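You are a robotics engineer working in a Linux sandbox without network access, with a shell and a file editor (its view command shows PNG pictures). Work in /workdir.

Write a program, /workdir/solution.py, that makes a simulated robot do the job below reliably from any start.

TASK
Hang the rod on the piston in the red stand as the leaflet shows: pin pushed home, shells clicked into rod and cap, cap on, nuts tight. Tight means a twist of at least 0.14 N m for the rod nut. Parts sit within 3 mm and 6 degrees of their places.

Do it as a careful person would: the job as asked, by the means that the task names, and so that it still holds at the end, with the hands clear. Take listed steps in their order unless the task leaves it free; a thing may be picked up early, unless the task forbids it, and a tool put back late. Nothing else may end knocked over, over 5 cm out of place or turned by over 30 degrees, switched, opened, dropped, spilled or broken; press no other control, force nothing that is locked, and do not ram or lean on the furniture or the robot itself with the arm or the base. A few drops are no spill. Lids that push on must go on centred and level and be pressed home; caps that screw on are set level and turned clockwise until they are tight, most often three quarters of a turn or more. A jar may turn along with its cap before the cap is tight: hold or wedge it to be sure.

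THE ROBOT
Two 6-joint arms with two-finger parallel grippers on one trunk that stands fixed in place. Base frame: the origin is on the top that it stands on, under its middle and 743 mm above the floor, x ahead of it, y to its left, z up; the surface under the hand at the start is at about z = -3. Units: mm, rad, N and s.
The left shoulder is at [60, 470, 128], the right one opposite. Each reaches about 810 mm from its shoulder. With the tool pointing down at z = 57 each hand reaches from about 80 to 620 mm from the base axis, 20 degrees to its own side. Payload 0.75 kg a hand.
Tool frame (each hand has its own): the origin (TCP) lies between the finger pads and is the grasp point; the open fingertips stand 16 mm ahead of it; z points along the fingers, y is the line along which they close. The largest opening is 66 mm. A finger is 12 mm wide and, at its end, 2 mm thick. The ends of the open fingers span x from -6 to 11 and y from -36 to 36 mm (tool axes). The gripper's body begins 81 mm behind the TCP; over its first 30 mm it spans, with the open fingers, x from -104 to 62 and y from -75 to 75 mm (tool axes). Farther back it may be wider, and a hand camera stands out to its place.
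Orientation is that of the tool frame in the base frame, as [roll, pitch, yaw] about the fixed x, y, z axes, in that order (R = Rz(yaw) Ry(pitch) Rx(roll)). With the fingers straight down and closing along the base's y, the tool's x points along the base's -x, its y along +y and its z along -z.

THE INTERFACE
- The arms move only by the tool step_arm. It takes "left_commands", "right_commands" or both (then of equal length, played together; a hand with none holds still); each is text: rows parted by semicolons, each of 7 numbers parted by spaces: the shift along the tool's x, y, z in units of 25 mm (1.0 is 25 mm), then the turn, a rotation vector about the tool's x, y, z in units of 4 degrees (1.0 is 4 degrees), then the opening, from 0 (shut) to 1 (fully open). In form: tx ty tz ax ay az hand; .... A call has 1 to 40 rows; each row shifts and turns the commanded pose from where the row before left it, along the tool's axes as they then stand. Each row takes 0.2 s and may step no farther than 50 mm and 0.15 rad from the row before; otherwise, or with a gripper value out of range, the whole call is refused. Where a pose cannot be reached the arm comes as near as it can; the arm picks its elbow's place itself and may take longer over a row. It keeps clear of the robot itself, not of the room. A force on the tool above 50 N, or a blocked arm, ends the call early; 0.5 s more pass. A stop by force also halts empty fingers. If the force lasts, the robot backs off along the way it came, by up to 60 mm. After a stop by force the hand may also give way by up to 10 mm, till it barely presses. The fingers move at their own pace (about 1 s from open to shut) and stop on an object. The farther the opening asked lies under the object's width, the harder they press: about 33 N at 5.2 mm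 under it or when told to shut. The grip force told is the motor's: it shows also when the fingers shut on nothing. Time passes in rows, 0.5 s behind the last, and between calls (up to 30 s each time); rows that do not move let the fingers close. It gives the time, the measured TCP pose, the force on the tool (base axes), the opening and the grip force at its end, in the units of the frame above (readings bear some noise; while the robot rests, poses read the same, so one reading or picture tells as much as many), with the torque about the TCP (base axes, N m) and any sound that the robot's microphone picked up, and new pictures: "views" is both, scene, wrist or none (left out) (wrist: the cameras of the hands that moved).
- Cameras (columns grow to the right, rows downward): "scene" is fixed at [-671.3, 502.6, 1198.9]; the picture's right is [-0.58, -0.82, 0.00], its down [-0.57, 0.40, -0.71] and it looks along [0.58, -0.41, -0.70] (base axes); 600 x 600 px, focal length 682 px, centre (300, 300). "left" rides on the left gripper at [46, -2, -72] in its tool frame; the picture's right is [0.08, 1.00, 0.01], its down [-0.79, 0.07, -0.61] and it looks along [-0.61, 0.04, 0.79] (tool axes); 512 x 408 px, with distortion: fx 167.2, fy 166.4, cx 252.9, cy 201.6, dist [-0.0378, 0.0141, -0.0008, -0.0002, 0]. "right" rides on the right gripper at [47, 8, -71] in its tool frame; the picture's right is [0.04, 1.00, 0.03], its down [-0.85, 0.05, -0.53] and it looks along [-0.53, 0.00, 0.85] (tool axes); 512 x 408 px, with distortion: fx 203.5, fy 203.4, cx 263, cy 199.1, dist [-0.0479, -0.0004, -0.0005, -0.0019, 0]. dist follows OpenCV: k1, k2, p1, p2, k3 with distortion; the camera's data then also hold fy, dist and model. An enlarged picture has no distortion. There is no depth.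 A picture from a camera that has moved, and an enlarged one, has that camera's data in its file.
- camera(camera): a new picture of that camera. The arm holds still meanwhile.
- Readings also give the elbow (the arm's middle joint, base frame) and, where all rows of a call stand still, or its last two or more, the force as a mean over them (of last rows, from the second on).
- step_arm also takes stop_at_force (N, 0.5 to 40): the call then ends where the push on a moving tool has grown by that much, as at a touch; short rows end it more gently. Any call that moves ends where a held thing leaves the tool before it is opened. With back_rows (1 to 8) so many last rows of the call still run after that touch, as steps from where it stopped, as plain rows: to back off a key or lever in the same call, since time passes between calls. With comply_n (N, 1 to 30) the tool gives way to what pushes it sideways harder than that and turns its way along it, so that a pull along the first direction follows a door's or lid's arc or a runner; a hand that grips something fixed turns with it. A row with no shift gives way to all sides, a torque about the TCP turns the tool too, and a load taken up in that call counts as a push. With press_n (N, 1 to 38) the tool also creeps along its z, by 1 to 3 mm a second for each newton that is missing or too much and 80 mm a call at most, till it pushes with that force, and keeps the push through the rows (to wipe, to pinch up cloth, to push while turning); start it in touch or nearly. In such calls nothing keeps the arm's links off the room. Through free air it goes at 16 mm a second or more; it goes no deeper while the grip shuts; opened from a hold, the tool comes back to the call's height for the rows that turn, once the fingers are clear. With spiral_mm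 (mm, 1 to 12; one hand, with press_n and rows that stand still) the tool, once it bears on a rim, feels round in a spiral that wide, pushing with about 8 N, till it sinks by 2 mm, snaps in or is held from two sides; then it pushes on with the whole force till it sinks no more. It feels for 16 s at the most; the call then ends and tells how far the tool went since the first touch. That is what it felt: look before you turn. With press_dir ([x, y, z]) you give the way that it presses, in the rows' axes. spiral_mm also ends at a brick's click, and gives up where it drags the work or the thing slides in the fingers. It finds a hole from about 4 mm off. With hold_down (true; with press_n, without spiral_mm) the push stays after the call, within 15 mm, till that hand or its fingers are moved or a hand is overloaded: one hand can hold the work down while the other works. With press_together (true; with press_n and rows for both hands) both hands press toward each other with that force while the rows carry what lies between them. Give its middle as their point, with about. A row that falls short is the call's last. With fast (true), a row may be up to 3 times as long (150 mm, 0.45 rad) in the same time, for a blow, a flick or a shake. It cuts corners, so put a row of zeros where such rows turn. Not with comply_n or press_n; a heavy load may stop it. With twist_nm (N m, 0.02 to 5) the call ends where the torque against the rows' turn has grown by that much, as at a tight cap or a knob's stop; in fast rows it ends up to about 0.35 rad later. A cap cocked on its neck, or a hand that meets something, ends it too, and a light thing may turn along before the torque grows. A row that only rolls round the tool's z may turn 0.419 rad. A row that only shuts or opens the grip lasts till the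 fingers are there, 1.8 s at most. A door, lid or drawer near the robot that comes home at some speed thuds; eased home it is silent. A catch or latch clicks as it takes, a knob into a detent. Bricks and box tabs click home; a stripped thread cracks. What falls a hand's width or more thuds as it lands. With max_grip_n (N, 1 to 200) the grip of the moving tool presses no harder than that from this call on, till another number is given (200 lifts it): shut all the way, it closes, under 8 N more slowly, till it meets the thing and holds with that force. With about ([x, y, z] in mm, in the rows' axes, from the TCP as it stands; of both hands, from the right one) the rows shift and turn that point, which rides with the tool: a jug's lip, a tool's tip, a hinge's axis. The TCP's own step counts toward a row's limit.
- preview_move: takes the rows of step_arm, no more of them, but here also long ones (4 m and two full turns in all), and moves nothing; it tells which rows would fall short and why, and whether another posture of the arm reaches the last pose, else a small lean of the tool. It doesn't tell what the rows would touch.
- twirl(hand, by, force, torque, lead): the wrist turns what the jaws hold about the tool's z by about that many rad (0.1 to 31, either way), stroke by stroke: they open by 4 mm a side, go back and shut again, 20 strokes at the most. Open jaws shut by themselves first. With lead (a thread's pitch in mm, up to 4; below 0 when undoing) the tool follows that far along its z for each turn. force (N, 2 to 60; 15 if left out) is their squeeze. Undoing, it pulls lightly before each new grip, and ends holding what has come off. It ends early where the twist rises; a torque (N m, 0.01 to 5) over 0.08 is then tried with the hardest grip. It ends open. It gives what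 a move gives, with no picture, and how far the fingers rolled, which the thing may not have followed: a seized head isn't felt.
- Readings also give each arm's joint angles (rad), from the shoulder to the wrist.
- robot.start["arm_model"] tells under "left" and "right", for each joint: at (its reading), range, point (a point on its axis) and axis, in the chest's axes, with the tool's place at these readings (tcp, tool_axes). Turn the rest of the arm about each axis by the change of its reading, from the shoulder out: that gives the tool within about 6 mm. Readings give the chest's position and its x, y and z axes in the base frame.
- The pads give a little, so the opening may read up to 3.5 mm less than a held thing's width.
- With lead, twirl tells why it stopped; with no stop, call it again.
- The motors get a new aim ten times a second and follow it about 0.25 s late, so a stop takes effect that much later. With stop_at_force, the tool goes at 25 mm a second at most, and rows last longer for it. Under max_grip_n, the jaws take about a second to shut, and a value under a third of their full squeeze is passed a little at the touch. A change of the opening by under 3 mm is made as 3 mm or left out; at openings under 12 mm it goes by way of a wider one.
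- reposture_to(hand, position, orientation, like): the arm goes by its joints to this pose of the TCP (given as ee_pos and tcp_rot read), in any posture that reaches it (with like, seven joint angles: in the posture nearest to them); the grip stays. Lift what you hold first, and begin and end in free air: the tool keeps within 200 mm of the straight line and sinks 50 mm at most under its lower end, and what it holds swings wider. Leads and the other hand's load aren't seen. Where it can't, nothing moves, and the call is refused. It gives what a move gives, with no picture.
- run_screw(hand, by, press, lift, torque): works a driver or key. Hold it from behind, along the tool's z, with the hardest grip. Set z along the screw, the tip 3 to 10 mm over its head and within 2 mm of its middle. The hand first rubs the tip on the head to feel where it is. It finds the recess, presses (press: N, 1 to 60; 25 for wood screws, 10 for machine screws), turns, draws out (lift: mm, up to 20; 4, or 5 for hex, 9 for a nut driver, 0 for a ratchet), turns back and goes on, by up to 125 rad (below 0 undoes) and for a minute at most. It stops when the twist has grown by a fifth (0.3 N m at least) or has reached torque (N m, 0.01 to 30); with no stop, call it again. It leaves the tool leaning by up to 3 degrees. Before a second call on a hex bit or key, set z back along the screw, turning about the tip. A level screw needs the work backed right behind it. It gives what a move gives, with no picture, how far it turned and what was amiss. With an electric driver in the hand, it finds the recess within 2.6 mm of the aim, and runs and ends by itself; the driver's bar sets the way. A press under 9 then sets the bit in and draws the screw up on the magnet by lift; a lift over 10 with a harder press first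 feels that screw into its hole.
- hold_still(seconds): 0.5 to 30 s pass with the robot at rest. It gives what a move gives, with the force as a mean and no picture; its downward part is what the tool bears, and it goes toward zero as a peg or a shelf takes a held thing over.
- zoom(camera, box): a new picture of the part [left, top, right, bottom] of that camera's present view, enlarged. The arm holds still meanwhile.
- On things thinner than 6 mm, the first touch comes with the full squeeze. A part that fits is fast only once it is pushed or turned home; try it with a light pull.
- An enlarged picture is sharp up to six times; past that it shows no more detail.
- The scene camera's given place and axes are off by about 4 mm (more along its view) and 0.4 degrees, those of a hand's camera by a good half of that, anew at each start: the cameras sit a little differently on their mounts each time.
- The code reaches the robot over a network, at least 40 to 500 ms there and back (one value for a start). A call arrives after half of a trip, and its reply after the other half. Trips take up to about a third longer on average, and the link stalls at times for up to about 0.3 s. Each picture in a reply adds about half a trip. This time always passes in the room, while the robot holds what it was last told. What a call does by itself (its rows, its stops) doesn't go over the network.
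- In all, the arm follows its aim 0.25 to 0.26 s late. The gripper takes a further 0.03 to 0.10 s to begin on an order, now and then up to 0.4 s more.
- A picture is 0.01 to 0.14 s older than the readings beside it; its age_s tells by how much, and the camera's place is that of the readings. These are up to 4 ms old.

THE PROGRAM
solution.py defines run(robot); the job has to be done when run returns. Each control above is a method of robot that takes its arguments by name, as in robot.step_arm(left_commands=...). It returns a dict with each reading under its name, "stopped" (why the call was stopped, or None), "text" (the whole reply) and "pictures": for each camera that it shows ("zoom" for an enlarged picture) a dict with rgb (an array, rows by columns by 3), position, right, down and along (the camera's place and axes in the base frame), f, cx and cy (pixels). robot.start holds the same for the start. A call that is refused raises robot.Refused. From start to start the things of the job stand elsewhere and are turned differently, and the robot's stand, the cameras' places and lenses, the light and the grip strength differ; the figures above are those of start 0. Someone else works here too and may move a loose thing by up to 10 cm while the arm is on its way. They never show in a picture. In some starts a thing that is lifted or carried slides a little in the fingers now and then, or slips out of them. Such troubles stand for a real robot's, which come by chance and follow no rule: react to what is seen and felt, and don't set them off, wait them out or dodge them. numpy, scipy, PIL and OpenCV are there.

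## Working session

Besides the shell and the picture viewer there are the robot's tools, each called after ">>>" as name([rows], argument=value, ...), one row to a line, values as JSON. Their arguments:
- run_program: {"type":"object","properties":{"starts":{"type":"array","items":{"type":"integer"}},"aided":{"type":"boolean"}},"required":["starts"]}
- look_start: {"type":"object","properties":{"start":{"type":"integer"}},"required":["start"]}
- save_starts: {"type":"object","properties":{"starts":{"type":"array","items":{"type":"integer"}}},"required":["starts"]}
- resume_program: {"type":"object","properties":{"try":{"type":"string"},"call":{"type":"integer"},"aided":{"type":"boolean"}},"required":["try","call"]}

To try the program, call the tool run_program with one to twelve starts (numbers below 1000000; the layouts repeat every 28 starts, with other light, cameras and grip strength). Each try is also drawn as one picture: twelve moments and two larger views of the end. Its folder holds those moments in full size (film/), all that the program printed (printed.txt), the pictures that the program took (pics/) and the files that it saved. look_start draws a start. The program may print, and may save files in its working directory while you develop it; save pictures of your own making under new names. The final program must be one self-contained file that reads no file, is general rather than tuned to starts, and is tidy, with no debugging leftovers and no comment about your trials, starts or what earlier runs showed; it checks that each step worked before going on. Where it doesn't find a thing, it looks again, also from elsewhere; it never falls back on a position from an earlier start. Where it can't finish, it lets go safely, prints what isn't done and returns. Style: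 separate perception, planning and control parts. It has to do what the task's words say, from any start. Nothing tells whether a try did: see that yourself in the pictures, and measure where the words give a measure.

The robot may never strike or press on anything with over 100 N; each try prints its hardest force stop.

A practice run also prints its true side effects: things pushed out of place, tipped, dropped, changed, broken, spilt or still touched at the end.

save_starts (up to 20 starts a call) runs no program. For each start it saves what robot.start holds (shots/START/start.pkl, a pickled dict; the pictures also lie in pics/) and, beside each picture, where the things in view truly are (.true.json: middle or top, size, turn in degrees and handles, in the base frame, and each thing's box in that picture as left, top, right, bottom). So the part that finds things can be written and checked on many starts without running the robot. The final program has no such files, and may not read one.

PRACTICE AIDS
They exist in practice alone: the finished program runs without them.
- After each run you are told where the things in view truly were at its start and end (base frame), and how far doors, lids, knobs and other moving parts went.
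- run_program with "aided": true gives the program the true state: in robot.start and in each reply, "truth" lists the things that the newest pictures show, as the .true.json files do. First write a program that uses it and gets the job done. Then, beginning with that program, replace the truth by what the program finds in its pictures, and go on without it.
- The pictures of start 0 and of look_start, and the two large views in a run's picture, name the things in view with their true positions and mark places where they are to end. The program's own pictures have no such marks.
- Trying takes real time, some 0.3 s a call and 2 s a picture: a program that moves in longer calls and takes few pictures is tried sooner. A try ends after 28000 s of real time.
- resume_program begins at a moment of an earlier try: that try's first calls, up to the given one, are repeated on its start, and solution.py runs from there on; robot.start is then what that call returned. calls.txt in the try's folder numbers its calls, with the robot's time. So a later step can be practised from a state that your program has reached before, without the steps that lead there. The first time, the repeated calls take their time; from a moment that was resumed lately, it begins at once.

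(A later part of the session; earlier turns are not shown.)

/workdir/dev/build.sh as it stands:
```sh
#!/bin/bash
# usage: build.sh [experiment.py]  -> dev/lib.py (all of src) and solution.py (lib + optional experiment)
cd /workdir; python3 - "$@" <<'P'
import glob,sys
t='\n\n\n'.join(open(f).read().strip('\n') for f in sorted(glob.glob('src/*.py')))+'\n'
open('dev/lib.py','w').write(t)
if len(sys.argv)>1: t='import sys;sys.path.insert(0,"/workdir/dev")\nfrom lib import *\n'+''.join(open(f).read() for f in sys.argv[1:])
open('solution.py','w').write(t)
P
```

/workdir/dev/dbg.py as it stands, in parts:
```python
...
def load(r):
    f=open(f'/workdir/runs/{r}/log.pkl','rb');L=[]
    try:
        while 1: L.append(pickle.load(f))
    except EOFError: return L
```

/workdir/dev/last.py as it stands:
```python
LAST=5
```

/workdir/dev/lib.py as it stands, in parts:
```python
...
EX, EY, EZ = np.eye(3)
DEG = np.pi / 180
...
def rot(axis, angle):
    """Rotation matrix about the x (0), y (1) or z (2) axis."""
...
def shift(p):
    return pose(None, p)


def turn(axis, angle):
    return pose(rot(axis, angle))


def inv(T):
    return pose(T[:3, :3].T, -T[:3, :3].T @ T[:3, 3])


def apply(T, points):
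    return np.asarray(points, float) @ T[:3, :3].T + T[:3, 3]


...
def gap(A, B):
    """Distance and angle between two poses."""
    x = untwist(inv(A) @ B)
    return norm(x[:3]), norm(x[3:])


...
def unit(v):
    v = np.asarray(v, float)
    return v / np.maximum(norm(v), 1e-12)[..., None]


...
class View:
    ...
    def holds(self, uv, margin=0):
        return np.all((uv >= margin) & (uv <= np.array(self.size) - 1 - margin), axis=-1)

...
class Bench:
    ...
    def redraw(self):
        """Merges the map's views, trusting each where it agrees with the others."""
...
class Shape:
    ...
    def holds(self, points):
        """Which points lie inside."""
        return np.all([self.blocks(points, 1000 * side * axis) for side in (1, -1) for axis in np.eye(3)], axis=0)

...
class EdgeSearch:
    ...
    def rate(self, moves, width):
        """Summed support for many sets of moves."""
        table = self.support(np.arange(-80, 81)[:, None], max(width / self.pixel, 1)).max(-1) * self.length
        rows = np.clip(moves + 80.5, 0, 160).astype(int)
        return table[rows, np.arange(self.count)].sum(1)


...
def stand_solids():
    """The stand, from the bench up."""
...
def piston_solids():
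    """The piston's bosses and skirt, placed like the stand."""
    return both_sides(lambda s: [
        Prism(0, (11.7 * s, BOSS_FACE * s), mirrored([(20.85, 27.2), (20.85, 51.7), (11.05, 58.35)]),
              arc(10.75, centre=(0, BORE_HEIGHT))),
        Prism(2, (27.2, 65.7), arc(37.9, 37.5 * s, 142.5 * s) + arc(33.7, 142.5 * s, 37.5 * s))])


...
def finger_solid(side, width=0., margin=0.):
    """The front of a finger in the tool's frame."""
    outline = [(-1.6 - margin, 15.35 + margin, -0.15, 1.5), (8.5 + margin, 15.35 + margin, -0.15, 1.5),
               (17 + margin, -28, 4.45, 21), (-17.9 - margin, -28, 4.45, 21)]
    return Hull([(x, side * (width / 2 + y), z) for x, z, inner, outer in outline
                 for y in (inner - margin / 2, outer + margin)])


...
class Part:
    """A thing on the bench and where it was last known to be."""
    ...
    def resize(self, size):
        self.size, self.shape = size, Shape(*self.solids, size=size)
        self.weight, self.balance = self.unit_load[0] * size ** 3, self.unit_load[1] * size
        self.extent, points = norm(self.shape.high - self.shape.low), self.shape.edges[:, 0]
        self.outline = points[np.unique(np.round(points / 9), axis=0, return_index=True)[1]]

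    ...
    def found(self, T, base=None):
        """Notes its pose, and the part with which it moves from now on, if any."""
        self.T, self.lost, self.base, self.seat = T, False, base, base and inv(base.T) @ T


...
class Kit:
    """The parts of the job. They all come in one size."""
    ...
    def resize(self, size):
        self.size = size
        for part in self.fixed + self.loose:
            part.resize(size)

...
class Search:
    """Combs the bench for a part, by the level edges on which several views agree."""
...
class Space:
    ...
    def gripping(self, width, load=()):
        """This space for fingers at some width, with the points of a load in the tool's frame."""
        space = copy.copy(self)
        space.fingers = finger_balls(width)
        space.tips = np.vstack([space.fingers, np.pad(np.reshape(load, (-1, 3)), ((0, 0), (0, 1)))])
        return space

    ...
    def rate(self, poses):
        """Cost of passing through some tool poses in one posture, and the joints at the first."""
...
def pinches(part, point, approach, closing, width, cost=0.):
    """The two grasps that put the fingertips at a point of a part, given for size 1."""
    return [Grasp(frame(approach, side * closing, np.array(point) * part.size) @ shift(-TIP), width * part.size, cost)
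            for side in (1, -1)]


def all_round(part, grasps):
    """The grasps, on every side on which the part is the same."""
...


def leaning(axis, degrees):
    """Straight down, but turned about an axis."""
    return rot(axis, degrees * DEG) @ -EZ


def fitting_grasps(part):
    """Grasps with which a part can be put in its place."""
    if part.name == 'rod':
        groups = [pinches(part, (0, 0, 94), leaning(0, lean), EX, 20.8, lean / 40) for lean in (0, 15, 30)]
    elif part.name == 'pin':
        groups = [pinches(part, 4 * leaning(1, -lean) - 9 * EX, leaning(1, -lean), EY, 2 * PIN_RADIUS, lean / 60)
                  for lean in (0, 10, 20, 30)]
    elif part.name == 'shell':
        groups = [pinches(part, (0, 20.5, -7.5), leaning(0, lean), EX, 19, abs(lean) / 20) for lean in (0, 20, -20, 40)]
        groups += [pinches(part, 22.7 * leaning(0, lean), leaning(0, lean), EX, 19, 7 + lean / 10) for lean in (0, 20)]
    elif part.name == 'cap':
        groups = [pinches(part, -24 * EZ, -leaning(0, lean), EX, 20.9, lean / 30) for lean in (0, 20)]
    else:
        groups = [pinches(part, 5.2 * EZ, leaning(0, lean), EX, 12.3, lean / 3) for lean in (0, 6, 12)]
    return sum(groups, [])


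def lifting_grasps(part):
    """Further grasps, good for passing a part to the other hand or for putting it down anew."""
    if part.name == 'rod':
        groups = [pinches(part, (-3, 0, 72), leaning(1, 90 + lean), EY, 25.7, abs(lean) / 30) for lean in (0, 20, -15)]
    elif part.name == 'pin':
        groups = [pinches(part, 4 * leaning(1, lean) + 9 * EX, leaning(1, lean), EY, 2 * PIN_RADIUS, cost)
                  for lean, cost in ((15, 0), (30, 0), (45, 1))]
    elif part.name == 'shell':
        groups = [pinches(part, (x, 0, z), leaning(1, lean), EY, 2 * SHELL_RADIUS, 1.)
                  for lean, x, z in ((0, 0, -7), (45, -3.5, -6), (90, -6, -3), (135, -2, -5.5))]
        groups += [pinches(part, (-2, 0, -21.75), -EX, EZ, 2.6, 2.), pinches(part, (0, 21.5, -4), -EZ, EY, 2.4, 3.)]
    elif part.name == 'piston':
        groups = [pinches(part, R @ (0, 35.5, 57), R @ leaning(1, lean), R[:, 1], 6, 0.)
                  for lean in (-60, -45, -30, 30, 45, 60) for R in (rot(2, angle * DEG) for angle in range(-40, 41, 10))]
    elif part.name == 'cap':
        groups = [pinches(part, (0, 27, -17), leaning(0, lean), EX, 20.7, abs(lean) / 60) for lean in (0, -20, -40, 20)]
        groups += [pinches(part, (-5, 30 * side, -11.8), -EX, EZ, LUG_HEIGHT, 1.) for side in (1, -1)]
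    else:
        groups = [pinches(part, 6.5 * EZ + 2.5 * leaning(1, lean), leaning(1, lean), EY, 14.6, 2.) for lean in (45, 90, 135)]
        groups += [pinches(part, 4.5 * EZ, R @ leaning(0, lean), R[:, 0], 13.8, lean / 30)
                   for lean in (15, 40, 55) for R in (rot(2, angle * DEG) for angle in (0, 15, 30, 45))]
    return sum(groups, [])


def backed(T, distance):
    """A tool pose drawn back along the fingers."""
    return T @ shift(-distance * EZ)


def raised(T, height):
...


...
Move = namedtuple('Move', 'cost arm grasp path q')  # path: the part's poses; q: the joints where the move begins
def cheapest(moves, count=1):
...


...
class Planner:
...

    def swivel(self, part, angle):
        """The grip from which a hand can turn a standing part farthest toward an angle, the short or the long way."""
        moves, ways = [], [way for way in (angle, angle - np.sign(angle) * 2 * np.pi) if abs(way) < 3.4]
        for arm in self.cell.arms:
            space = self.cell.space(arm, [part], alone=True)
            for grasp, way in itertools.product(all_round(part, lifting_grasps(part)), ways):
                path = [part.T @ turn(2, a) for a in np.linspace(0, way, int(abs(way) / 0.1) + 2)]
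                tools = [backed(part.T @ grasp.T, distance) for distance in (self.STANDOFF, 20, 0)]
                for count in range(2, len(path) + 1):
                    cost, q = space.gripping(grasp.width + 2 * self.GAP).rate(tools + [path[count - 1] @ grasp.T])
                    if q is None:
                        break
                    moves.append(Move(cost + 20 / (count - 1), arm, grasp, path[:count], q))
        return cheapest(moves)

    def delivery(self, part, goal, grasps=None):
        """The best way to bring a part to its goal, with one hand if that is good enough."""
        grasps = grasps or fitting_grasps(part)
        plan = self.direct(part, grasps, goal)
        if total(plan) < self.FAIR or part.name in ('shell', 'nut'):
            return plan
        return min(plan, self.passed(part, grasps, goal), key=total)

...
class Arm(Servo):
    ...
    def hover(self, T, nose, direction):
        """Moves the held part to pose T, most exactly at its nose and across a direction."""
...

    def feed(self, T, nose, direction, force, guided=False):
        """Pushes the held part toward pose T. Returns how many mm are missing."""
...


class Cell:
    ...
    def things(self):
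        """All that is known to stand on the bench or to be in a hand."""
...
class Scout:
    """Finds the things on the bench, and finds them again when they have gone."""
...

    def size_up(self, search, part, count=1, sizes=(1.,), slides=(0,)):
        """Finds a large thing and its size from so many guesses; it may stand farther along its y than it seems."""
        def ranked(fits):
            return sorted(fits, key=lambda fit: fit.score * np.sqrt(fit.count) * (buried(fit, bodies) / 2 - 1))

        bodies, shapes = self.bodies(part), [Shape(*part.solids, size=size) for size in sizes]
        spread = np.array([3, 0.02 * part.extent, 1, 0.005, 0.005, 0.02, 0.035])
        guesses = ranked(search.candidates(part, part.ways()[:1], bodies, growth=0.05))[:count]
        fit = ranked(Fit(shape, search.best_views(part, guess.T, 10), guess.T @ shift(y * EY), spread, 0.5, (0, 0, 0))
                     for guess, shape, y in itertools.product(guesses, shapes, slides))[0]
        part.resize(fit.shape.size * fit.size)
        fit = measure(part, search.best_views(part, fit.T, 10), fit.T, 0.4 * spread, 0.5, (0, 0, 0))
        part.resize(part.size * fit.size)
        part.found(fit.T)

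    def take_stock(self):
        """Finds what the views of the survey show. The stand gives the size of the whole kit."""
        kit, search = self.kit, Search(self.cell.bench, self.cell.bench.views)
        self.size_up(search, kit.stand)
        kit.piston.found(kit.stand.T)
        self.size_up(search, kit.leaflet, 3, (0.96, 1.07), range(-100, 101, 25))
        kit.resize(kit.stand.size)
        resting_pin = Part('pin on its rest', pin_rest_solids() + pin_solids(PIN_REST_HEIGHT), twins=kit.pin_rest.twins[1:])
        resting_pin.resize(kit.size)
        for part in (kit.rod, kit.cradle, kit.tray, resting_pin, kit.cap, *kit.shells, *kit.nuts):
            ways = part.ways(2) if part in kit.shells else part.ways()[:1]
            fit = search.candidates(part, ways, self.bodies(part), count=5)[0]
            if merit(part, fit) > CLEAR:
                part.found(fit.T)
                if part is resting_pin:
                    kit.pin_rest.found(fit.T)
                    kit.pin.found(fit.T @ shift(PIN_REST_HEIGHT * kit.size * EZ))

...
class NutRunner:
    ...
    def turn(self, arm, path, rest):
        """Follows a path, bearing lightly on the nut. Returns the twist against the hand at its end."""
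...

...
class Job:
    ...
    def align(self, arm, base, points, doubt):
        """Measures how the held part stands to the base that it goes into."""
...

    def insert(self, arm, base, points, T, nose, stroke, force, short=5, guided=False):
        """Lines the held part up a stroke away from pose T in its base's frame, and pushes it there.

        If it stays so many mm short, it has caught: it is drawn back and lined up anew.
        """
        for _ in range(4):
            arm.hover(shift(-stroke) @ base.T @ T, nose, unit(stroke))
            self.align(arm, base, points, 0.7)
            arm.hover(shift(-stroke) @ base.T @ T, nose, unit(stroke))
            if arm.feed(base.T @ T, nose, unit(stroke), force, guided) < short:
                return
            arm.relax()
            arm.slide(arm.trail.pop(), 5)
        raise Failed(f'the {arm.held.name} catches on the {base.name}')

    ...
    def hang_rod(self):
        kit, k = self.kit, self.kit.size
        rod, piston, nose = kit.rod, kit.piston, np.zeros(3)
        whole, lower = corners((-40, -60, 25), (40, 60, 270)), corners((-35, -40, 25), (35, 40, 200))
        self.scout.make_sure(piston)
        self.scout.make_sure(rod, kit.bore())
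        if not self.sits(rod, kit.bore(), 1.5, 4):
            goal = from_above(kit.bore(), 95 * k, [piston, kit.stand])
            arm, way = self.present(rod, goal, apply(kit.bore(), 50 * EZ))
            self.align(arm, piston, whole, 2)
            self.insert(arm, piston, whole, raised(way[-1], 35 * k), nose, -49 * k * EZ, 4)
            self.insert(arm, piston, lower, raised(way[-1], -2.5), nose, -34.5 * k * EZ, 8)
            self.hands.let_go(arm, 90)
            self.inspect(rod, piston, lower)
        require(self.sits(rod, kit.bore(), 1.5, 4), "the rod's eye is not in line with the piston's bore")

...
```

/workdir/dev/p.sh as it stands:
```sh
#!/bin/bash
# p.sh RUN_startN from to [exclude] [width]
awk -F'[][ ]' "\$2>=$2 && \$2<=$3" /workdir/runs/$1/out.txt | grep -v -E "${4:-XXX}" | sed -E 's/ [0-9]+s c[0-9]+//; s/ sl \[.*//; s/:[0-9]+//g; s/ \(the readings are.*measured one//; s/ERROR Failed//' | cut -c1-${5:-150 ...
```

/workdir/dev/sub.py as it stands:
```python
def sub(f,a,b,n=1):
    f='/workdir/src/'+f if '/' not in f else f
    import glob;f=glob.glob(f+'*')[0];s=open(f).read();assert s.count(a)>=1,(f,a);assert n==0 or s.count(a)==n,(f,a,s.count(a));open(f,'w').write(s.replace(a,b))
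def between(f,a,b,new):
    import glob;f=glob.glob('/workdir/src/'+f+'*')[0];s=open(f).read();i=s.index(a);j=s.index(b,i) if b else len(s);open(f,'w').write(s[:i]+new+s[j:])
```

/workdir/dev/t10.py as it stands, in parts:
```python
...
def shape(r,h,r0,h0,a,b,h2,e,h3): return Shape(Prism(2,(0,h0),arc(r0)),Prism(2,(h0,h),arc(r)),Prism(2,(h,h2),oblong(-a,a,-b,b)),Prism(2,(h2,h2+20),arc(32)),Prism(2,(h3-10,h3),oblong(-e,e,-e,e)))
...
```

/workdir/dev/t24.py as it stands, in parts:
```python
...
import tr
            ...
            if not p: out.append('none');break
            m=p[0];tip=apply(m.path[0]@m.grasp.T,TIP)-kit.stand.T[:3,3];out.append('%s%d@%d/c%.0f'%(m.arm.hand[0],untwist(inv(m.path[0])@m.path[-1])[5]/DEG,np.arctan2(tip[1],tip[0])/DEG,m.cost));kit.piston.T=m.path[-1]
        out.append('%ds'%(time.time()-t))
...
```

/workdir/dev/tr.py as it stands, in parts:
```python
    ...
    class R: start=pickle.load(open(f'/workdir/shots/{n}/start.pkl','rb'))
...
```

```bash
cd /workdir/dev; cat > /tmp/p.py <<'E'
from sub import *
between('23',"    elif part.name == 'piston':","    elif part.name == 'cap':\n        groups = [pinches(part, (0, 27","")
sub('23','def backed(','''def skirt_grasps(piston, width):
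    """Grasps of the piston's skirt in which fingers that are so far apart keep clear of its rim and its bosses."""
    fingers = np.vstack([finger_solid(side, width, 1.5).edges[:, 0] for side in (-1, 1)])
    groups = [pinches(piston, R @ (0, 35.5, 59.5), R @ leaning(1, lean), R[:, 1], 6)
              for lean in range(-60, 61, 10) for R in (rot(2, angle * DEG) for angle in range(-48, 49, 12))]
    return [grasp for grasp in sum(groups, []) if not piston.shape.holds(apply(raised(grasp.T, -1.5), fingers)).any()]


def backed(''')
between('24','    def swivel','    def delivery','''    def swivel(self, piston, angle):
        """The grip from which a hand can turn the piston farthest toward an angle; a half turn may go either way."""
        moves, width = [], 6 * piston.size + 2 * self.GAP
        ways = [way for way in (angle, angle - np.sign(angle) * 2 * np.pi) if abs(way) < 3.4]
        for arm in self.cell.arms:
            space = self.cell.space(arm, [piston], alone=True).gripping(width)
            for grasp, way in itertools.product(all_round(piston, skirt_grasps(piston, width)), ways):
                path = [piston.T @ turn(2, a) for a in np.linspace(0, way, int(abs(way) / 0.1) + 2)]
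                tools = [backed(piston.T @ grasp.T, distance) for distance in (self.STANDOFF, 20, 0)]
                for count, T in enumerate(path[1:], 1):
                    cost, q = space.rate(tools + [T @ grasp.T, backed(T @ grasp.T, self.STANDOFF)])
                    if q is None:
                        break
                    moves.append(Move(cost + 12 / count, arm, grasp, path[:count + 1], q))
        return cheapest(moves)

''')
sub('/workdir/dev/t24.py',"out.append('%s%d@%d/c%.0f'%(m.arm.hand[0],","out.append('L%d %s%d@%d/c%.0f'%(np.arccos(-m.grasp.T[2,2])/DEG+.5,m.arm.hand[0],")
E
PYTHONPATH=.:$PYTHONPATH python3 /tmp/p.py; ./build.sh dev/e11.py dev/last.py; OMP_NUM_THREADS=1 python3 t24.py 9 20; cd ..; echo;  grep ERROR runs/039_start76/out.txt | tail -n +7 | sed -E 's/ [0-9]+s c[0-9]+//; s/:[0-9]+//g' | cut -c1-150 | head -8;  dev/p.sh 039_start76 440 620 'settle|travel|>>|stand sc' 130 | head -40; grep ERROR runs/039_start37/out.txt | tail -n +5 | sed -E 's/ [0-9]+s c[0-9]+//; s/:[0-9]+//g' | cut -c1-150
```

```text
9: inf/2 L40 l33@-69/c6 L40 l22@-59/c6 L40 l22@-60/c6 L40 l22@-62/c6 L40 r28@32/c6 L60 r44@24/c5 L40 r5@57/c14 42s | 20: inf/3 L40 r-39@66/c6 L30 r-33@63/c6 L30 l-28@-30/c6 L30 l-22@-34/c6 L30 l-22@-32/c6 L60 l-22@-43/c5 L50 l-11@-53/c8 40s | 
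[360] ERROR Failed('the right arm stopped: stopped in row 1 (right hand): the arm was blocked (hand on something outside); the commanded pose is now t
[603] ERROR Failed('the rod catches on the piston') insert < hang_rod < attempt
[731] ERROR Failed('the rod catches on the piston') insert < hang_rod < attempt
[832] ERROR Failed('the rod catches on the piston') insert < hang_rod < attempt
[1022] ERROR Failed('the rod catches on the piston') insert < hang_rod < attempt
[1124] ERROR Failed('the rod catches on the piston') insert < hang_rod < attempt
[1228] ERROR Failed('the rod catches on the piston') insert < hang_rod < attempt
[1429] ERROR Failed('the rod catches on the piston') insert < hang_rod < attempt
[443] push right 1 missing 0.07 e 0.00 err [ 1.12 0.46 -0.04] deg 0.09 F [0.5, 1.5, 3.4]
[444] grip piston right dw -1.10
[455] fit56 sight piston sc 0.54 [201, 266] [-0.31 0.75 -0.05 0.09 0.04 1.46]
[457] fit58 measure_base piston sc 0.53 [201, 266] [ 0.09 -0.43 -0.01 0.02 0.02 -0.05]
[457]    TRUTH 
[457] DONE piston's bore within reach
[457] CHECKPOINT 2 call 457
[464] fit59 sight rod sc 0.54 [345, 289] [ 0.02 -0.18 -0.4 -0.19 0.32 -0.3 ]
[467] fit60 sight rod sc 0.55 [320, 256] [-0. 0.06 0.21 -0.01 -0. -0.03]
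[470] push left 1 missing 0.02 e 0.00 err [ 0.59 -0.62 0.01] deg 0.09 F [-0.4, -0.9, 2.2]
[471] grip rod left dw -0.34
[481] fit61 sight rod sc 0.48 [210, 300, 306] [ 0.13 0.03 0.19 -0.06 -0.11 0.12]
[485] fit62 sight rod sc 0.48 [217, 300, 253] [ 0.1 0.05 0.02 -0.01 0.01 -0.06]
[490] push right 1 missing 0.33 e 0.00 err [ 1.22 -1.69 -1.11] deg 0.48 F [-4.8, -3.2, 1.1]
[491] grip rod right dw -0.13
[505] fit64 measure_base piston sc 0.52 [188, 295, 265] [ 0.03 -0.15 0. -0.03 -0.02 0.14]
[505] fit65 align rod sc 0.47 [290, 349, 253] [-0.04 -0.39 -0.39 -0.13 0.07 0.21]
[505] align rod in piston [ -4.62 -2.48 154.33 -0.86 0.15 -0.57] w 22.40
[512] fit67 measure_base piston sc 0.51 [159, 292, 247] [ 0.01 -0.06 -0. -0.04 -0.03 0.12]
[512] fit68 align rod sc 0.47 [163, 402, 260] [ 0.1 0.18 0.15 -0.11 0. 0.11]
[512] align rod in piston [ 0.52 0.22 136.95 0.22 -0.1 -0.14] w 22.40
[533] push right 12 missing 32.46 e 4.00 err [-0.12 0.56 32.46] deg 0.49 F [-1.0, 1.6, 5.9]
[544] fit70 measure_base piston sc 0.51 [158, 284, 248] [ 0.04 -0.07 -0. -0.02 -0.01 0.01]
[544] fit71 align rod sc 0.47 [169, 408, 260] [-0.11 -0.01 -0.26 0.09 -0.07 -0.34]
[544] align rod in piston [ 0.07 0.33 136.57 0.09 0.07 -0.18] w 22.40
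[556] push right 10 missing 32.06 e 4.00 err [-0.27 1.4 32.06] deg 0.76 F [-1.4, 2.0, 4.9]
[565] fit73 measure_base piston sc 0.52 [159, 285, 248] [-0.03 0.02 -0. -0.02 -0. -0.01]
[565] fit74 align rod sc 0.48 [165, 407, 259] [ 0.4 0.03 0.4 0.34 -0.23 -0.14]
[565] align rod in piston [ 0.73 0.73 136.58 0.39 -0.16 -0.45] w 22.40
[579] push right 11 missing 32.91 e 4.00 err [ 0.39 0.58 32.91] deg 0.41 F [1.2, 5.5, 8.1]
[584] fit76 measure_base piston sc 0.52 [158, 285, 248] [ 0.02 -0.03 -0. 0. 0. -0.03]
[584] fit77 align rod sc 0.48 [166, 413, 260] [-0.26 0.06 -0.27 -0.39 0.06 0.04]
[584] align rod in piston [ -0.48 -0.79 136.15 -0.75 0.14 0.04] w 22.40
[601] push right 12 missing 32.45 e 4.00 err [ 0.43 0.84 32.45] deg 0.63 F [1.0, 4.9, 11.7]
[603] ('the rod catches on the piston') insert < hang_rod < attempt
[603]    TRUTH rod[  0   0 172] y-180 t1
[616] fit79 measure_base piston sc 0.53 [170, 277, 263] [ 0.05 0.04 -0. 0.01 0.02 0.01]
[616] fit80 align rod sc 0.44 [295, 282, 256] [-0.16 -0.36 0.36 0.26 0. -0.19]
[616] fit81 align rod sc 0.44 [295, 282, 256] [-0.16 -0.36 0.36 0.26 0. -0.19]
[616] fit82 align rod sc 0.44 [297, 282, 256] [-0.01 0. 0.01 -0. -0. -0. ]
[342] ERROR Failed('the left arm stopped: stopped in row 5 (left hand): the held thing left the tool; the commanded pose is now the measured one') che
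```

```bash
cd /workdir/dev; cat > /tmp/p.py <<'E'
from sub import *
sub('36','''            self.insert(arm, piston, whole, raised(way[-1], 35 * k), nose, -49 * k * EZ, 4)
''','''            past_jaws = inv(piston.T) @ self.facing @ raised(way[-1], 35 * k)
            self.insert(arm, piston, whole, past_jaws, nose, -49 * k * EZ, 4)
''')
sub('36','''        If it stays so many mm short, it has caught: it is drawn back and lined up anew.
        """
        for _ in range(4):
            arm.hover(shift(-stroke) @ base.T @ T, nose, unit(stroke))
            self.align(arm, base, points, 0.7)
            arm.hover(shift(-stroke) @ base.T @ T, nose, unit(stroke))
            if arm.feed(base.T @ T, nose''','''        If it stays so many mm short, it has caught: it is drawn back and lined up anew, later a little to one side.
        """
        for spread in (0, 0, 0.4, 0.6):
            aside = spread * unit(np.cross(stroke, self.planner.random.standard_normal(3)))
            arm.hover(shift(-stroke) @ base.T @ T, nose, unit(stroke))
            self.align(arm, base, points, 0.7)
            arm.hover(shift(aside - stroke) @ base.T @ T, nose, unit(stroke))
            if arm.feed(shift(aside) @ base.T @ T, nose''')
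E
PYTHONPATH=.:$PYTHONPATH python3 /tmp/p.py; ./build.sh dev/e11.py dev/last.py; cat > t25.py <<'E'
"""stand search: frame only against frame with piston"""
from dbg import *
import tr
for n in sys.argv[1:]:
    c=pickle.load(open(f'/workdir/runs/{n}/ck_0.pkl','rb'))[0].cell;K=pickle.load(open(f'/workdir/runs/{n}/ck_1.pkl','rb'))[0].cell.kit;c.bench.redraw();out=[]
    c.kit=Kit();se=Search(c.bench,c.bench.views)
    for p in (Part('s',stand_solids(),twins=[turn(2,np.pi)]),Part('s',stand_solids()+piston_solids(),twins=[turn(2,np.pi)])):
        try: Scout(c).size_up(se,p);out.append('%.0f/%.3f'%(gap(p.T,K.stand.T)[0],p.size-K.size))
        except Failed: out.append('FAIL%.2f'%p.size)
    print(n[-2:],*out,end=' | ',flush=True)
E
export OMP_NUM_THREADS=1; (python3 t25.py 039_start{76,37,81} 036_start7{6,7} 037_start{72,75,68} > /tmp/a.txt 2>&1 &  python3 t25.py 034_start{70,71,73,74,61,67} 033_start{29,30} > /tmp/b.txt 2>&1; wait); cat /tmp/a.txt /tmp/b.txt
```

```text
76 FAIL1.05 0/-0.002 | 37 1/-0.000 0/-0.000 | 81 0/-0.002 1/-0.001 | 76 0/-0.002 0/-0.001 | 77 0/-0.001 0/-0.000 | 72 0/0.001 0/0.001 | 75 1/0.001 1/0.000 | 68 0/0.002 0/0.001 | 70 0/-0.000 0/-0.001 | 71 0/0.001 0/0.001 | 73 0/0.001 0/0.000 | 74 1/0.002 1/0.002 | 61 0/0.001 0/0.001 | 67 0/-0.001 0/-0.000 | 29 0/0.000 0/0.000 | 30 0/0.000 0/-0.000 | 
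```

```bash
cd /workdir/dev; cat > /tmp/p.py <<'E'
from sub import *
between('33','        self.size_up(search, kit.stand)','        resting_pin = Part','''        for part in self.cell.things():
            part.T, part.lost = None, True
        laden_stand = Part('stand', stand_solids() + piston_solids(), twins=kit.stand.twins[1:])
        self.size_up(search, laden_stand)
        kit.resize(laden_stand.size)
        for part in (kit.stand, kit.piston):
            part.found(laden_stand.T)
        self.size_up(search, kit.leaflet, range(-100, 101, 25))
''')
sub('33','''part, count=1, sizes=(1.,), slides=(0,)):
        """Finds a large thing and its size from so many guesses; it may stand farther along its y than it seems."""''','''part, slides=(0,)):
        """Finds a large thing and its size; it may stand farther along its y than it first seems."""''')
sub('33','for size in sizes]','for size in (0.96, 1.06)]')
sub('33','growth=0.05))[:count]','growth=0.05))[:3]')
E
PYTHONPATH=.:$PYTHONPATH python3 /tmp/p.py; ./build.sh dev/e11.py dev/last.py; grep -h "CHECKPOINT 1" ../runs/039_start{76,37}/out.txt
```

```text
[70 235s c119] CHECKPOINT 1 call 70
[66 188s c112] CHECKPOINT 1 call 66
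```

>>> resume_program(try="039_start76", call=70, aided=true)

```text
start 76: the program ran to its end; ended at 4129 s after 2095 calls; force stops 1, the hardest at 50 N; side effects: none; picture: runs/040_start76/film.png
truly, at the start (base frame, mm): studded rod middle [141.0, 180.0, 5.0], turned 146.0 degrees; wrist pin middle [103.0, 323.0, 17.0], turned -89.0 degrees; rod cap middle [271.0, -38.0, 10.0], turned -94.0 degrees; bearing shell middle [80.0, -75.0, 19.0], turned 129.0 degrees; bearing shell middle [237.0, -260.0, 6.0], turned 61.0 degrees; rod nut middle [151.0, -280.0, 0.0], turned 31.0 degrees; rod nut middle [133.0, -352.0, 0.0], turned -103.0 degrees; leaflet middle [395.0, 332.0, 134.0], turned -92.0 degrees; lead chart middle [714.0, 316.0, 137.0], turned 91.0 degrees
truly, at the end (base frame, mm): studded rod middle [118.0, 4.0, 116.0], turned 180.0 degrees; wrist pin middle [119.0, 3.0, 39.0], turned -91.0 degrees; rod cap middle [271.0, -38.0, 10.0], turned -94.0 degrees; bearing shell middle [80.0, -75.0, 19.0], turned 129.0 degrees; bearing shell middle [237.0, -260.0, 6.0], turned 61.0 degrees; rod nut middle [151.0, -280.0, 0.0], turned 31.0 degrees; rod nut middle [133.0, -352.0, 0.0], turned -103.0 degrees; leaflet middle [395.0, 332.0, 134.0], turned -92.0 degrees
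```

```bash
cd /workdir; cat > dev/q.sh <<'E'
#!/bin/bash
# q.sh RUN_startN include-regex from to [width]
grep -E "$2" /workdir/runs/$1/out.txt | awk -F'[][ ]' "\$2>=${3:-0} && \$2<=${4:-99999}" | sed -E 's/ [0-9]+s c[0-9]+//; s/ sl \[.*//; s/:[0-9]+//g; s/ \(the readings are.*measured one//; s/ERROR Failed//; s/fit[0-9]+ //; s/\[[0-9, ]+\] \[/[/' | cut -c1-${5:-120}
E
chmod +x dev/q.sh; dev/q.sh 040_start76 'push|grip|ERROR|DONE|inspect.* in|sight piston.*[1-9]\.[0-9 ]+\] sl'
```

```text
[86] push right 3 missing -1.57 e 1.12 err [-0.82 -1.75 -2. ] deg 0.46 F [-1.3, -3.3, 1.4]
[87] grip piston right dw -1.10
[100] sight piston sc 0.50 [ 0.38 0.4 -0.38 0.04 0.06 3.99]
[118] push right 2 missing 0.26 e 0.00 err [0.31 0.42 0.24] deg 0.24 F [0.0, -0.4, 1.9]
[119] grip piston right dw -1.10
[132] sight piston sc 0.52 [ 0.08 0.72 -0.14 -0.08 0.06 3.55]
[149] push left 3 missing -0.24 e 1.50 err [-0.64 0.28 -0.24] deg 0.25 F [-2.7, 6.3, -0.4]
[150] grip piston left dw -1.60
[161] sight piston sc 0.50 [-0.38 -0.2 0.13 0.04 -0.15 -5.86]
[174] push left 1 missing -0.06 e 0.00 err [ 0.69 0.55 -0.55] deg 0.16 F [-2.1, 6.1, 0.6]
[175] grip piston left dw -1.10
[185] sight piston sc 0.51 [-0.09 -0.4 0.2 0.07 -0.05 -3.16]
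[209] push left 4 missing 7.65 e 2.00 err [6.18 0.62 7.83] deg 1.31 F [10.9, 3.2, 30.8]
[210] grip piston left dw -1.10
[218] ('the left arm stopped: stopped in row 1 (left hand): the force on the tool passed its limit at 50 N') check < sen
[236] push left 2 missing 0.10 e 0.00 err [-0.31 -0.26 0.47] deg 0.20 F [4.0, -7.3, -1.6]
[237] grip piston left dw -1.10
[244] sight piston sc 0.56 [-0.18 -0.62 -0.45 0.1 0.04 -5.33]
[257] push right 1 missing -0.27 e 0.00 err [-0.43 -0.16 -0.07] deg 0.24 F [0.6, 0.4, 2.0]
[258] grip piston right dw -1.10
[265] sight piston sc 0.49 [-0.14 0.23 -0.25 0.01 -0.11 5.41]
[280] push left 2 missing -0.20 e 0.00 err [-0.73 0.56 0.03] deg 0.11 F [3.9, -8.5, -1.5]
[281] grip piston left dw -1.10
[288] sight piston sc 0.56 [-0.44 -0.29 -0.16 0.08 0.03 -5.11]
[304] push right 2 missing 0.30 e 0.00 err [-0.01 0.26 0.63] deg 0.17 F [4.5, 5.8, -2.7]
[305] grip piston right dw -1.10
[312] sight piston sc 0.48 [-0.39 -0.2 -0.32 0.03 -0.09 5.65]
[329] push left 1 missing 0.34 e 0.00 err [ 0.57 1.19 -0.49] deg 0.36 F [-2.9, 6.7, 0.7]
[330] grip piston left dw -1.10
[337] sight piston sc 0.56 [-0.38 -0.16 -0.03 0.12 0.01 -6.17]
[353] push right 2 missing 0.07 e 0.00 err [-0.27 -0.33 0.19] deg 0.20 F [2.7, 4.5, -2.3]
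[354] grip piston right dw -1.10
[361] sight piston sc 0.48 [ 0.02 0.17 -0.3 0.02 -0.12 3.63]
[376] push left 3 missing -2.98 e 0.68 err [-3.22 0.56 -1.76] deg 0.23 F [1.0, -0.5, 2.0]
[377] grip piston left dw -1.10
[383] sight piston sc 0.56 [-0.23 -0.43 -0.02 0.09 0.01 -4.11]
[400] push right 2 missing 0.07 e 0.00 err [0.29 0.56 0.11] deg 0.30 F [4.4, 7.6, -2.3]
[401] grip piston right dw -1.10
[408] sight piston sc 0.48 [-0.54 -0.28 -0.34 0. -0.12 5.68]
[422] push left 1 missing 0.40 e 0.00 err [ 0.48 -0.65 0.46] deg 0.17 F [1.4, -1.0, 2.5]
[423] grip piston left dw -1.10
[430] sight piston sc 0.56 [-0.47 -0.15 -0.26 0.08 0.02 -5.28]
[444] push right 1 missing 0.26 e 0.00 err [ 0.15 -0.36 0.04] deg 0.36 F [1.3, -0.7, 1.7]
[445] grip piston right dw -1.10
[452] sight piston sc 0.48 [-0.14 -0.12 -0.3 0.03 -0.1 5.76]
[468] push left 1 missing -0.40 e 0.00 err [ 0.2 -0.64 -0.39] deg 0.07 F [-3.8, 6.9, 0.7]
[469] grip piston left dw -1.10
[476] sight piston sc 0.55 [-0.54 -0.11 -0.14 0.07 0.02 -5.6 ]
[491] push right 1 missing 0.27 e 0.00 err [-0.52 -1.26 0.2 ] deg 0.21 F [-0.3, -2.1, 1.4]
[492] grip piston right dw -1.10
[499] sight piston sc 0.48 [ 0.07 0.13 -0.2 0.03 -0.08 5.31]
[501] ('the piston does not turn') turn_piston < attempt
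[517] push left 1 missing -0.31 e 0.00 err [-0.59 0.05 0. ] deg 0.21 F [-2.3, 7.3, 0.9]
[518] grip piston left dw -1.10
[525] sight piston sc 0.56 [-0.45 -0.25 -0.33 0.07 0.03 -5.03]
[542] push right 3 missing -1.42 e 1.50 err [-3.26 -0.17 0.46] deg 0.35 F [-0.6, -4.3, 0.9]
[543] grip piston right dw -1.10
[550] sight piston sc 0.52 [ 0.27 0.59 -0.07 0.13 0.01 3.63]
[565] push left 3 missing 0.11 e 0.00 err [-0.21 -0.18 0.36] deg 0.26 F [-1.7, 5.6, 1.0]
[566] grip piston left dw -1.10
[572] sight piston sc 0.56 [-0.59 0.21 -0.19 0.09 -0.01 -4.73]
[587] push right 1 missing 0.28 e 0.00 err [ 0.05 -0.17 0.25] deg 0.19 F [0.8, 0.3, 1.7]
[588] grip piston right dw -1.10
[595] sight piston sc 0.53 [-0.51 0.25 -0.12 0.14 0.03 5.5 ]
[609] push left 1 missing 0.13 e 0.00 err [ 0.49 0.9 -0.57] deg 0.26 F [-3.8, 6.8, 0.7]
[610] grip piston left dw -1.10
[617] sight piston sc 0.56 [-0.08 -0.33 -0.21 0.07 0.01 -6.4 ]
[633] push right 1 missing 0.16 e 0.00 err [ 0.34 -0.45 -0.23] deg 0.16 F [-0.4, -1.9, 1.3]
[634] grip piston right dw -1.10
[641] sight piston sc 0.52 [-0.57 0.43 -0.11 0.13 0.04 5.35]
[656] push left 3 missing -2.71 e 0.74 err [-2.26 0.8 -2.27] deg 0.22 F [0.8, -1.5, 1.5]
[657] grip piston left dw -1.10
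[664] sight piston sc 0.56 [-0.49 -0.03 -0.13 0.08 0.01 -4.8 ]
[680] push right 2 missing -0.31 e 0.00 err [-0.36 -0.54 -0.36] deg 0.30 F [4.6, 8.0, -1.8]
[681] grip piston right dw -1.10
[688] sight piston sc 0.52 [-0.33 0.43 -0.16 0.11 0.03 5.4 ]
[703] push left 2 missing -1.04 e 0.00 err [-0.17 0.06 -1.26] deg 0.13 F [4.0, -7.2, -1.8]
[704] grip piston left dw -1.10
[711] sight piston sc 0.56 [-0.22 -0.32 -0.15 0.08 0.03 -5.75]
[727] push right 3 missing -0.38 e 1.50 err [-0.74 -0.17 -0.03] deg 0.20 F [-2.8, -5.4, 1.5]
[728] grip piston right dw -1.10
[735] sight piston sc 0.51 [-0.13 0.54 -0.68 0.08 0.07 5.01]
[749] push left 1 missing -0.47 e 0.00 err [-0.24 -0.96 -0.03] deg 0.24 F [3.4, -7.7, -1.8]
[750] grip piston left dw -1.10
[757] sight piston sc 0.56 [-0.26 -0.29 -0.1 0.08 -0.01 -5.5 ]
[773] push right 2 missing -0.21 e 0.00 err [ 1. 0.66 -0.73] deg 0.33 F [4.6, 7.6, -1.5]
[774] grip piston right dw -1.10
[781] sight piston sc 0.53 [-0.26 0.54 -0.16 0.11 -0.02 5.94]
[783] ('the piston does not turn') turn_piston < attempt
[798] push left 2 missing 0.06 e 0.00 err [ 0.31 -0.62 0.13] deg 0.41 F [3.7, -8.0, -1.5]
[799] grip piston left dw -1.10
[806] sight piston sc 0.57 [-0.19 -0.32 -0.2 0.1 0.01 -4.99]
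[822] push right 1 missing -0.29 e 0.00 err [-0.24 -0.48 -0.48] deg 0.44 F [2.0, 1.6, 2.6]
[823] grip piston right dw -1.10
[830] sight piston sc 0.48 [ 0.05 0.17 -0.2 0.03 -0.06 5.21]
[846] push left 1 missing 0.09 e 0.00 err [-0.47 -0.62 0.72] deg 0.30 F [-0.3, 0.9, 2.1]
[847] grip piston left dw -1.10
[854] sight piston sc 0.56 [-0.57 -0.02 -0.22 0.12 0.05 -4.27]
[870] push right 1 missing -0.49 e 0.00 err [-0.51 0.23 -0.1 ] deg 0.40 F [1.2, 1.0, 2.3]
[871] grip piston right dw -1.10
[878] sight piston sc 0.48 [-0.21 0.18 -0.31 0.04 -0.06 5.26]
[896] push left 1 missing 0.19 e 0.00 err [-0.91 -0.69 1.2 ] deg 0.29 F [0.4, -1.1, 3.4]
[897] grip piston left dw -1.10
[904] sight piston sc 0.55 [-0.33 -0.48 -0.52 0.07 0.07 -3.34]
[921] push right 1 missing 0.02 e 0.00 err [-0.62 0.79 1.13] deg 0.12 F [1.9, 0.2, 2.1]
[922] grip piston right dw -1.40
[928] sight piston sc 0.49 [-0.1 0.1 -0.22 0.04 -0.11 3.67]
[946] push left 1 missing -0.45 e 0.00 err [-0.69 -0.15 -0.01] deg 0.10 F [-3.0, 7.8, 0.2]
[947] grip piston left dw -1.10
[953] sight piston sc 0.56 [-0.24 -0.33 -0.23 0.07 0.02 -5.31]
[973] push right 3 missing -3.90 e 0.57 err [-3.9 0.49 -1.72] deg 0.49 F [-4.0, -6.9, 0.1]
[974] grip piston right dw -1.10
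[981] sight piston sc 0.47 [-0.3 -0.12 -0.3 0.04 -0.1 3.7 ]
[998] push left 1 missing 0.30 e 0.00 err [ 0.34 -1.13 0.6 ] deg 0.26 F [-0.3, 0.9, 1.6]
[999] grip piston left dw -1.10
[1005] sight piston sc 0.55 [-0.63 -0.06 -0.19 0.06 0.01 -5.2 ]
[1021] push right 1 missing -0.11 e 0.00 err [ 0.44 -0.68 -1.02] deg 0.18 F [-0.4, -2.7, 2.2]
[1022] grip piston right dw -1.10
[1029] sight piston sc 0.48 [-0.33 -0.07 -0.22 0.07 -0.07 5.93]
[1047] push left 2 missing -0.66 e 0.00 err [-0.43 -0.14 -0.48] deg 0.16 F [0.1, -1.0, 2.6]
[1048] grip piston left dw -1.10
[1055] sight piston sc 0.56 [-0.46 -0.06 -0.29 0.09 0.02 -5.67]
[1072] push right 1 missing 0.32 e 0.00 err [ 0.73 -0.32 -0.45] deg 0.50 F [1.5, 2.3, 2.2]
[1073] grip piston right dw -1.10
[1080] sight piston sc 0.48 [-0.3 -0.06 -0.34 0.02 -0.09 5.85]
[1082] ('the piston does not turn') turn_piston < attempt
[1098] push left 1 missing -0.45 e 0.00 err [-0.05 -1.34 0.04] deg 0.19 F [-0.5, 1.4, 1.6]
[1099] grip piston left dw -1.10
[1106] sight piston sc 0.56 [-0.61 0.19 -0.19 0.08 0.01 -3.82]
[1124] push right 1 missing 0.25 e 0.00 err [0.42 0.01 0.02] deg 0.29 F [3.0, 8.3, -2.3]
[1125] grip piston right dw -1.10
[1132] sight piston sc 0.52 [-0.42 0.45 -0.1 0.12 0.02 5.68]
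[1148] push left 1 missing -0.23 e 0.00 err [-0.07 0.73 -0.56] deg 0.17 F [2.1, -1.9, 1.9]
[1149] grip piston left dw -1.10
[1156] sight piston sc 0.55 [-0.18 -0.46 -0.19 0.07 0.01 -5.4 ]
[1174] push right 2 missing 0.29 e 0.00 err [0.53 0.68 0.26] deg 0.28 F [3.8, 7.0, -1.4]
[1175] grip piston right dw -1.10
[1182] sight piston sc 0.53 [-0.44 0.39 -0.14 0.09 0.02 5.18]
[1200] push left 2 missing 0.09 e 0.00 err [-0.58 0.15 0.47] deg 0.15 F [4.3, -7.7, -2.0]
[1201] grip piston left dw -1.10
[1208] sight piston sc 0.56 [-0.43 -0.03 -0.15 0.08 0.03 -5.14]
[1225] push right 1 missing -0.03 e 0.00 err [-0.85 -0.01 0.58] deg 0.27 F [-2.7, -7.4, -0.4]
[1226] grip piston right dw -1.10
[1233] sight piston sc 0.53 [-0.44 0.28 -0.05 0.09 0.03 4.31]
[1251] push left 2 missing 0.12 e 0.00 err [-0.6 0.01 0.59] deg 0.29 F [-3.8, 7.1, 0.7]
[1252] grip piston left dw -1.10
[1259] sight piston sc 0.55 [-0.36 -0.25 -0.33 0.09 0.01 -4.17]
[1279] push right 2 missing -0.06 e 1.50 err [-0.53 0.66 0.57] deg 0.30 F [1.3, 0.5, 2.1]
[1280] grip piston right dw -1.10
[1287] sight piston sc 0.53 [-0.15 0.64 -0.06 0.11 0.04 4.28]
[1306] push left 2 missing -0.08 e 0.00 err [ 0.42 0.97 -0.83] deg 0.34 F [3.5, -7.9, -2.6]
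[1307] grip piston left dw -1.10
[1314] sight piston sc 0.56 [-0.3 -0.39 -0.12 0.08 0.04 -6.08]
[1334] push right 2 missing -1.77 e 0.00 err [-2.38 -1.12 -1.06] deg 0.48 F [-1.1, -0.5, 1.0]
[1335] grip piston right dw -1.10
[1342] sight piston sc 0.53 [-0.15 0.63 -0.1 0.06 -0.01 4.43]
[1360] push left 2 missing -0.19 e 0.00 err [ 0.11 0.29 -0.45] deg 0.11 F [-0.1, 4.2, 1.0]
[1361] grip piston left dw -1.10
[1368] sight piston sc 0.56 [-0.5 -0.3 -0.22 0.09 0.02 -6.3 ]
[1387] push right 2 missing 0.35 e 0.00 err [ 0.07 -0.12 0.36] deg 0.31 F [1.1, 2.0, 2.8]
[1388] grip piston right dw -1.10
[1395] sight piston sc 0.52 [-0.04 0.7 0.01 0.16 0.05 5.18]
[1397] ('the piston does not turn') turn_piston < attempt
[1415] push left 2 missing -0.51 e 0.00 err [ 0.29 0.44 -1.06] deg 0.18 F [1.5, -1.5, 1.7]
[1416] grip piston left dw -1.10
[1423] sight piston sc 0.56 [-0.41 -0.14 -0.13 0.08 0.02 -5.44]
[1439] push left 2 missing -0.74 e 0.00 err [-0.98 0.03 -0.05] deg 0.29 F [0.8, -1.5, 2.4]
[1440] grip piston left dw -1.10
[1447] sight piston sc 0.51 [-0.18 0.19 -0.05 0.07 -0.07 -5.85]
[1465] push left 3 missing -1.47 e 1.50 err [-1.59 0.31 -0.76] deg 0.12 F [0.5, -1.2, 1.8]
[1466] grip piston left dw -1.10
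[1473] sight piston sc 0.55 [-0.56 0.25 -0.08 0.08 0. -4.84]
[1486] push left 1 missing 0.25 e 0.00 err [ 1.2 0.58 -0.78] deg 0.32 F [1.5, -1.4, 2.0]
[1487] grip piston left dw -1.10
[1493] sight piston sc 0.55 [-0.4 -0.01 -0.33 0.08 0.04 -6.51]
[1509] push left 2 missing -0.36 e 0.00 err [-0.36 -0.36 -0.01] deg 0.32 F [-3.8, 6.7, 0.2]
[1510] grip piston left dw -1.10
[1517] sight piston sc 0.51 [ 0.07 0.07 -0.09 0.06 -0.06 -6.5 ]
[1531] push left 3 missing -3.65 e 0.72 err [-4.31 0.06 -0.84] deg 0.43 F [0.6, 0.5, 2.4]
[1532] grip piston left dw -0.80
[1539] sight piston sc 0.50 [ 0.07 -0.12 -0.03 0.08 -0.14 -3.39]
[1555] push left 2 missing -0.46 e 0.00 err [ 0.21 0.24 -0.84] deg 0.10 F [-2.0, 5.0, 1.3]
[1556] grip piston left dw -1.10
[1562] sight piston sc 0.55 [-0.11 -0.2 -0.18 0.1 0.01 -6.57]
[1576] push left 2 missing -0.15 e 0.00 err [-0.28 -0.01 0.02] deg 0.37 F [0.4, -1.8, 1.6]
[1577] grip piston left dw -1.10
[1584] sight piston sc 0.55 [ 0.05 -0.19 -0.23 0.09 0.04 -5.77]
[1598] push left 2 missing 0.02 e 0.00 err [-0.42 0.7 0.16] deg 0.30 F [-3.6, 6.9, 1.4]
[1599] grip piston left dw -1.10
[1606] sight piston sc 0.56 [-0.21 -0.28 -0.2 0.08 0.01 -5.86]
[1620] push left 2 missing -0.86 e 0.00 err [-0.73 0.94 -0.82] deg 0.45 F [2.0, -5.6, -2.3]
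[1621] grip piston left dw -1.10
[1628] sight piston sc 0.56 [-0.14 -0.33 -0.26 0.08 0.04 -5.51]
[1642] push left 2 missing 0.33 e 0.00 err [ 0.56 0.42 -0.14] deg 0.07 F [-3.2, 7.5, 0.1]
[1643] grip piston left dw -1.10
[1649] sight piston sc 0.55 [-0.39 -0.17 -0.16 0.1 0.04 -6.39]
[1662] push left 2 missing -0.04 e 0.00 err [-0.24 -0.8 0.35] deg 0.17 F [0.3, -1.9, 1.5]
[1663] grip piston left dw -1.10
[1670] sight piston sc 0.55 [ 0.16 0.33 -0.19 0.1 0.04 -5.49]
[1672] ('the piston does not turn') turn_piston < attempt
[1690] push left 1 missing -1.01 e 0.00 err [-1.03 0.09 -0.46] deg 0.32 F [5.1, -8.3, -2.5]
[1691] grip piston left dw -1.10
[1698] sight piston sc 0.52 [-0.15 -0.35 -0.11 0.03 -0.05 -5.55]
[1712] push left 1 missing -0.24 e 0.00 err [-0.33 -0.16 0.07] deg 0.15 F [-0.1, -0.4, 3.0]
[1713] grip piston left dw -1.10
[1719] sight piston sc 0.51 [-0.14 0.02 -0.13 0.07 -0.03 -5.87]
[1736] push left 2 missing 0.29 e 0.00 err [-0.13 1.16 0.13] deg 0.25 F [-3.1, 7.1, 1.1]
[1737] grip piston left dw -1.10
[1744] sight piston sc 0.52 [-0.09 -0.28 -0.09 0.05 -0.03 -6.33]
[1758] push left 1 missing 0.39 e 0.00 err [ 0.1 -0.2 0.57] deg 0.14 F [4.3, -7.0, -2.7]
[1759] grip piston left dw -1.10
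[1766] sight piston sc 0.51 [-0.13 -0.28 -0.14 0.01 -0.08 -6. ]
[1779] push left 1 missing -0.90 e 0.00 err [-0.44 0.52 -1.13] deg 0.07 F [-0.8, 2.7, 1.5]
[1780] grip piston left dw -1.10
[1787] sight piston sc 0.51 [ 0.03 -0.21 -0.07 0.03 -0.07 -5.87]
[1802] push left 3 missing -2.91 e 0.87 err [-3.61 -0.79 -0.15] deg 0.54 F [4.8, -8.0, -1.8]
[1803] grip piston left dw -1.10
[1810] sight piston sc 0.51 [ 0.12 0.22 -0.07 0.09 -0.13 -3.75]
[1824] push left 1 missing -0.13 e 0.00 err [ 0.26 0.5 -0.72] deg 0.25 F [-0.2, 1.4, 2.3]
[1825] grip piston left dw -1.10
[1831] sight piston sc 0.51 [-0.04 -0.22 -0.12 0.03 -0.08 -6.46]
[1845] push left 2 missing 0.22 e 0.00 err [ 0.81 -0.18 -0.5 ] deg 0.11 F [4.9, -7.7, -1.6]
[1846] grip piston left dw -1.10
[1853] sight piston sc 0.52 [-0.03 -0.29 -0.15 0.05 -0.07 -6.66]
[1867] push left 2 missing -0.06 e 0.00 err [-0.44 0.21 0.32] deg 0.16 F [1.1, 0.3, 1.3]
[1868] grip piston left dw -1.10
[1875] sight piston sc 0.51 [ 0.37 0.02 -0.15 0.05 -0.04 -5.64]
[1889] push left 2 missing -3.23 e 0.81 err [-3.65 -0.74 -0.63] deg 0.33 F [4.6, -8.6, -2.3]
[1890] grip piston left dw -1.10
[1897] sight piston sc 0.50 [ 0.26 0.27 -0.1 0.05 -0.11 -4.23]
[1913] push left 3 missing -0.01 e 0.00 err [-0.22 0.1 0.19] deg 0.22 F [4.3, -7.6, -2.6]
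[1914] grip piston left dw -1.10
[1920] sight piston sc 0.51 [ 0.68 0.29 -0.04 0.04 -0.08 -6.02]
[1935] push left 3 missing -3.07 e 0.84 err [-4.34 0.24 0.01] deg 0.47 F [2.9, -5.9, -1.7]
[1936] grip piston left dw -1.10
[1943] sight piston sc 0.51 [-0.18 0.04 -0.13 0.12 -0.11 -2.82]
[1945] ('the piston does not turn') turn_piston < attempt
[1949] DONE piston's bore within reach
[1962] push left 1 missing -0.80 e 0.00 err [-0.63 0.48 -0.79] deg 0.12 F [0.0, 1.3, 1.5]
[1963] grip rod left dw -0.54
[1980] push right 1 missing 0.32 e 0.00 err [ 0.12 -0.13 0.44] deg 0.41 F [-3.9, -2.5, 1.5]
[1981] grip rod right dw -0.13
[2026] push right 19 missing -0.04 e 0.92 err [-0.24 -0.73 -0.04] deg 0.14 F [0.2, 9.4, 0.3]
[2059] push right 22 missing 1.84 e 8.00 err [-0.27 0.54 1.84] deg 0.27 F [1.2, 9.2, 5.5]
[2065] inspect rod in piston [ 0.2 -0.11 44.84 -0.41 -0.02 0.09]
[2065] DONE rod in the piston
[2077] push left 1 missing 0.31 e 0.00 err [-0.07 0.43 0.4 ] deg 0.11 F [1.7, 0.4, 3.1]
[2078] grip pin left dw -1.07
[2120] push left 13 missing -0.19 e 10.24 err [0.19 0.16 0.1 ] deg 0.87 F [-9.0, 2.2, 0.4]
[2122] push left 2 missing -2.98 e 6.93 err [-2.97 0.3 0.46] deg 1.60 F [14.8, -7.7, -5.8]
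[2128] inspect pin in piston [-31.78 -0.01 44.98 0. -0.25 -0.09]
[2128] DONE pin started
[2151] push left 13 missing -0.50 e 7.53 err [-0.51 -0.25 0.53] deg 0.26 F [11.1, -8.1, -2.0]
[2157] push left 6 missing 3.02 e 13.53 err [ 3.01 -0.81 0.03] deg 0.44 F [13.4, -0.7, -6.3]
[2161] inspect pin in piston [ 0. -0.02 45.52 -0. 0.21 0.15]
[2161] DONE pin pushed home
```

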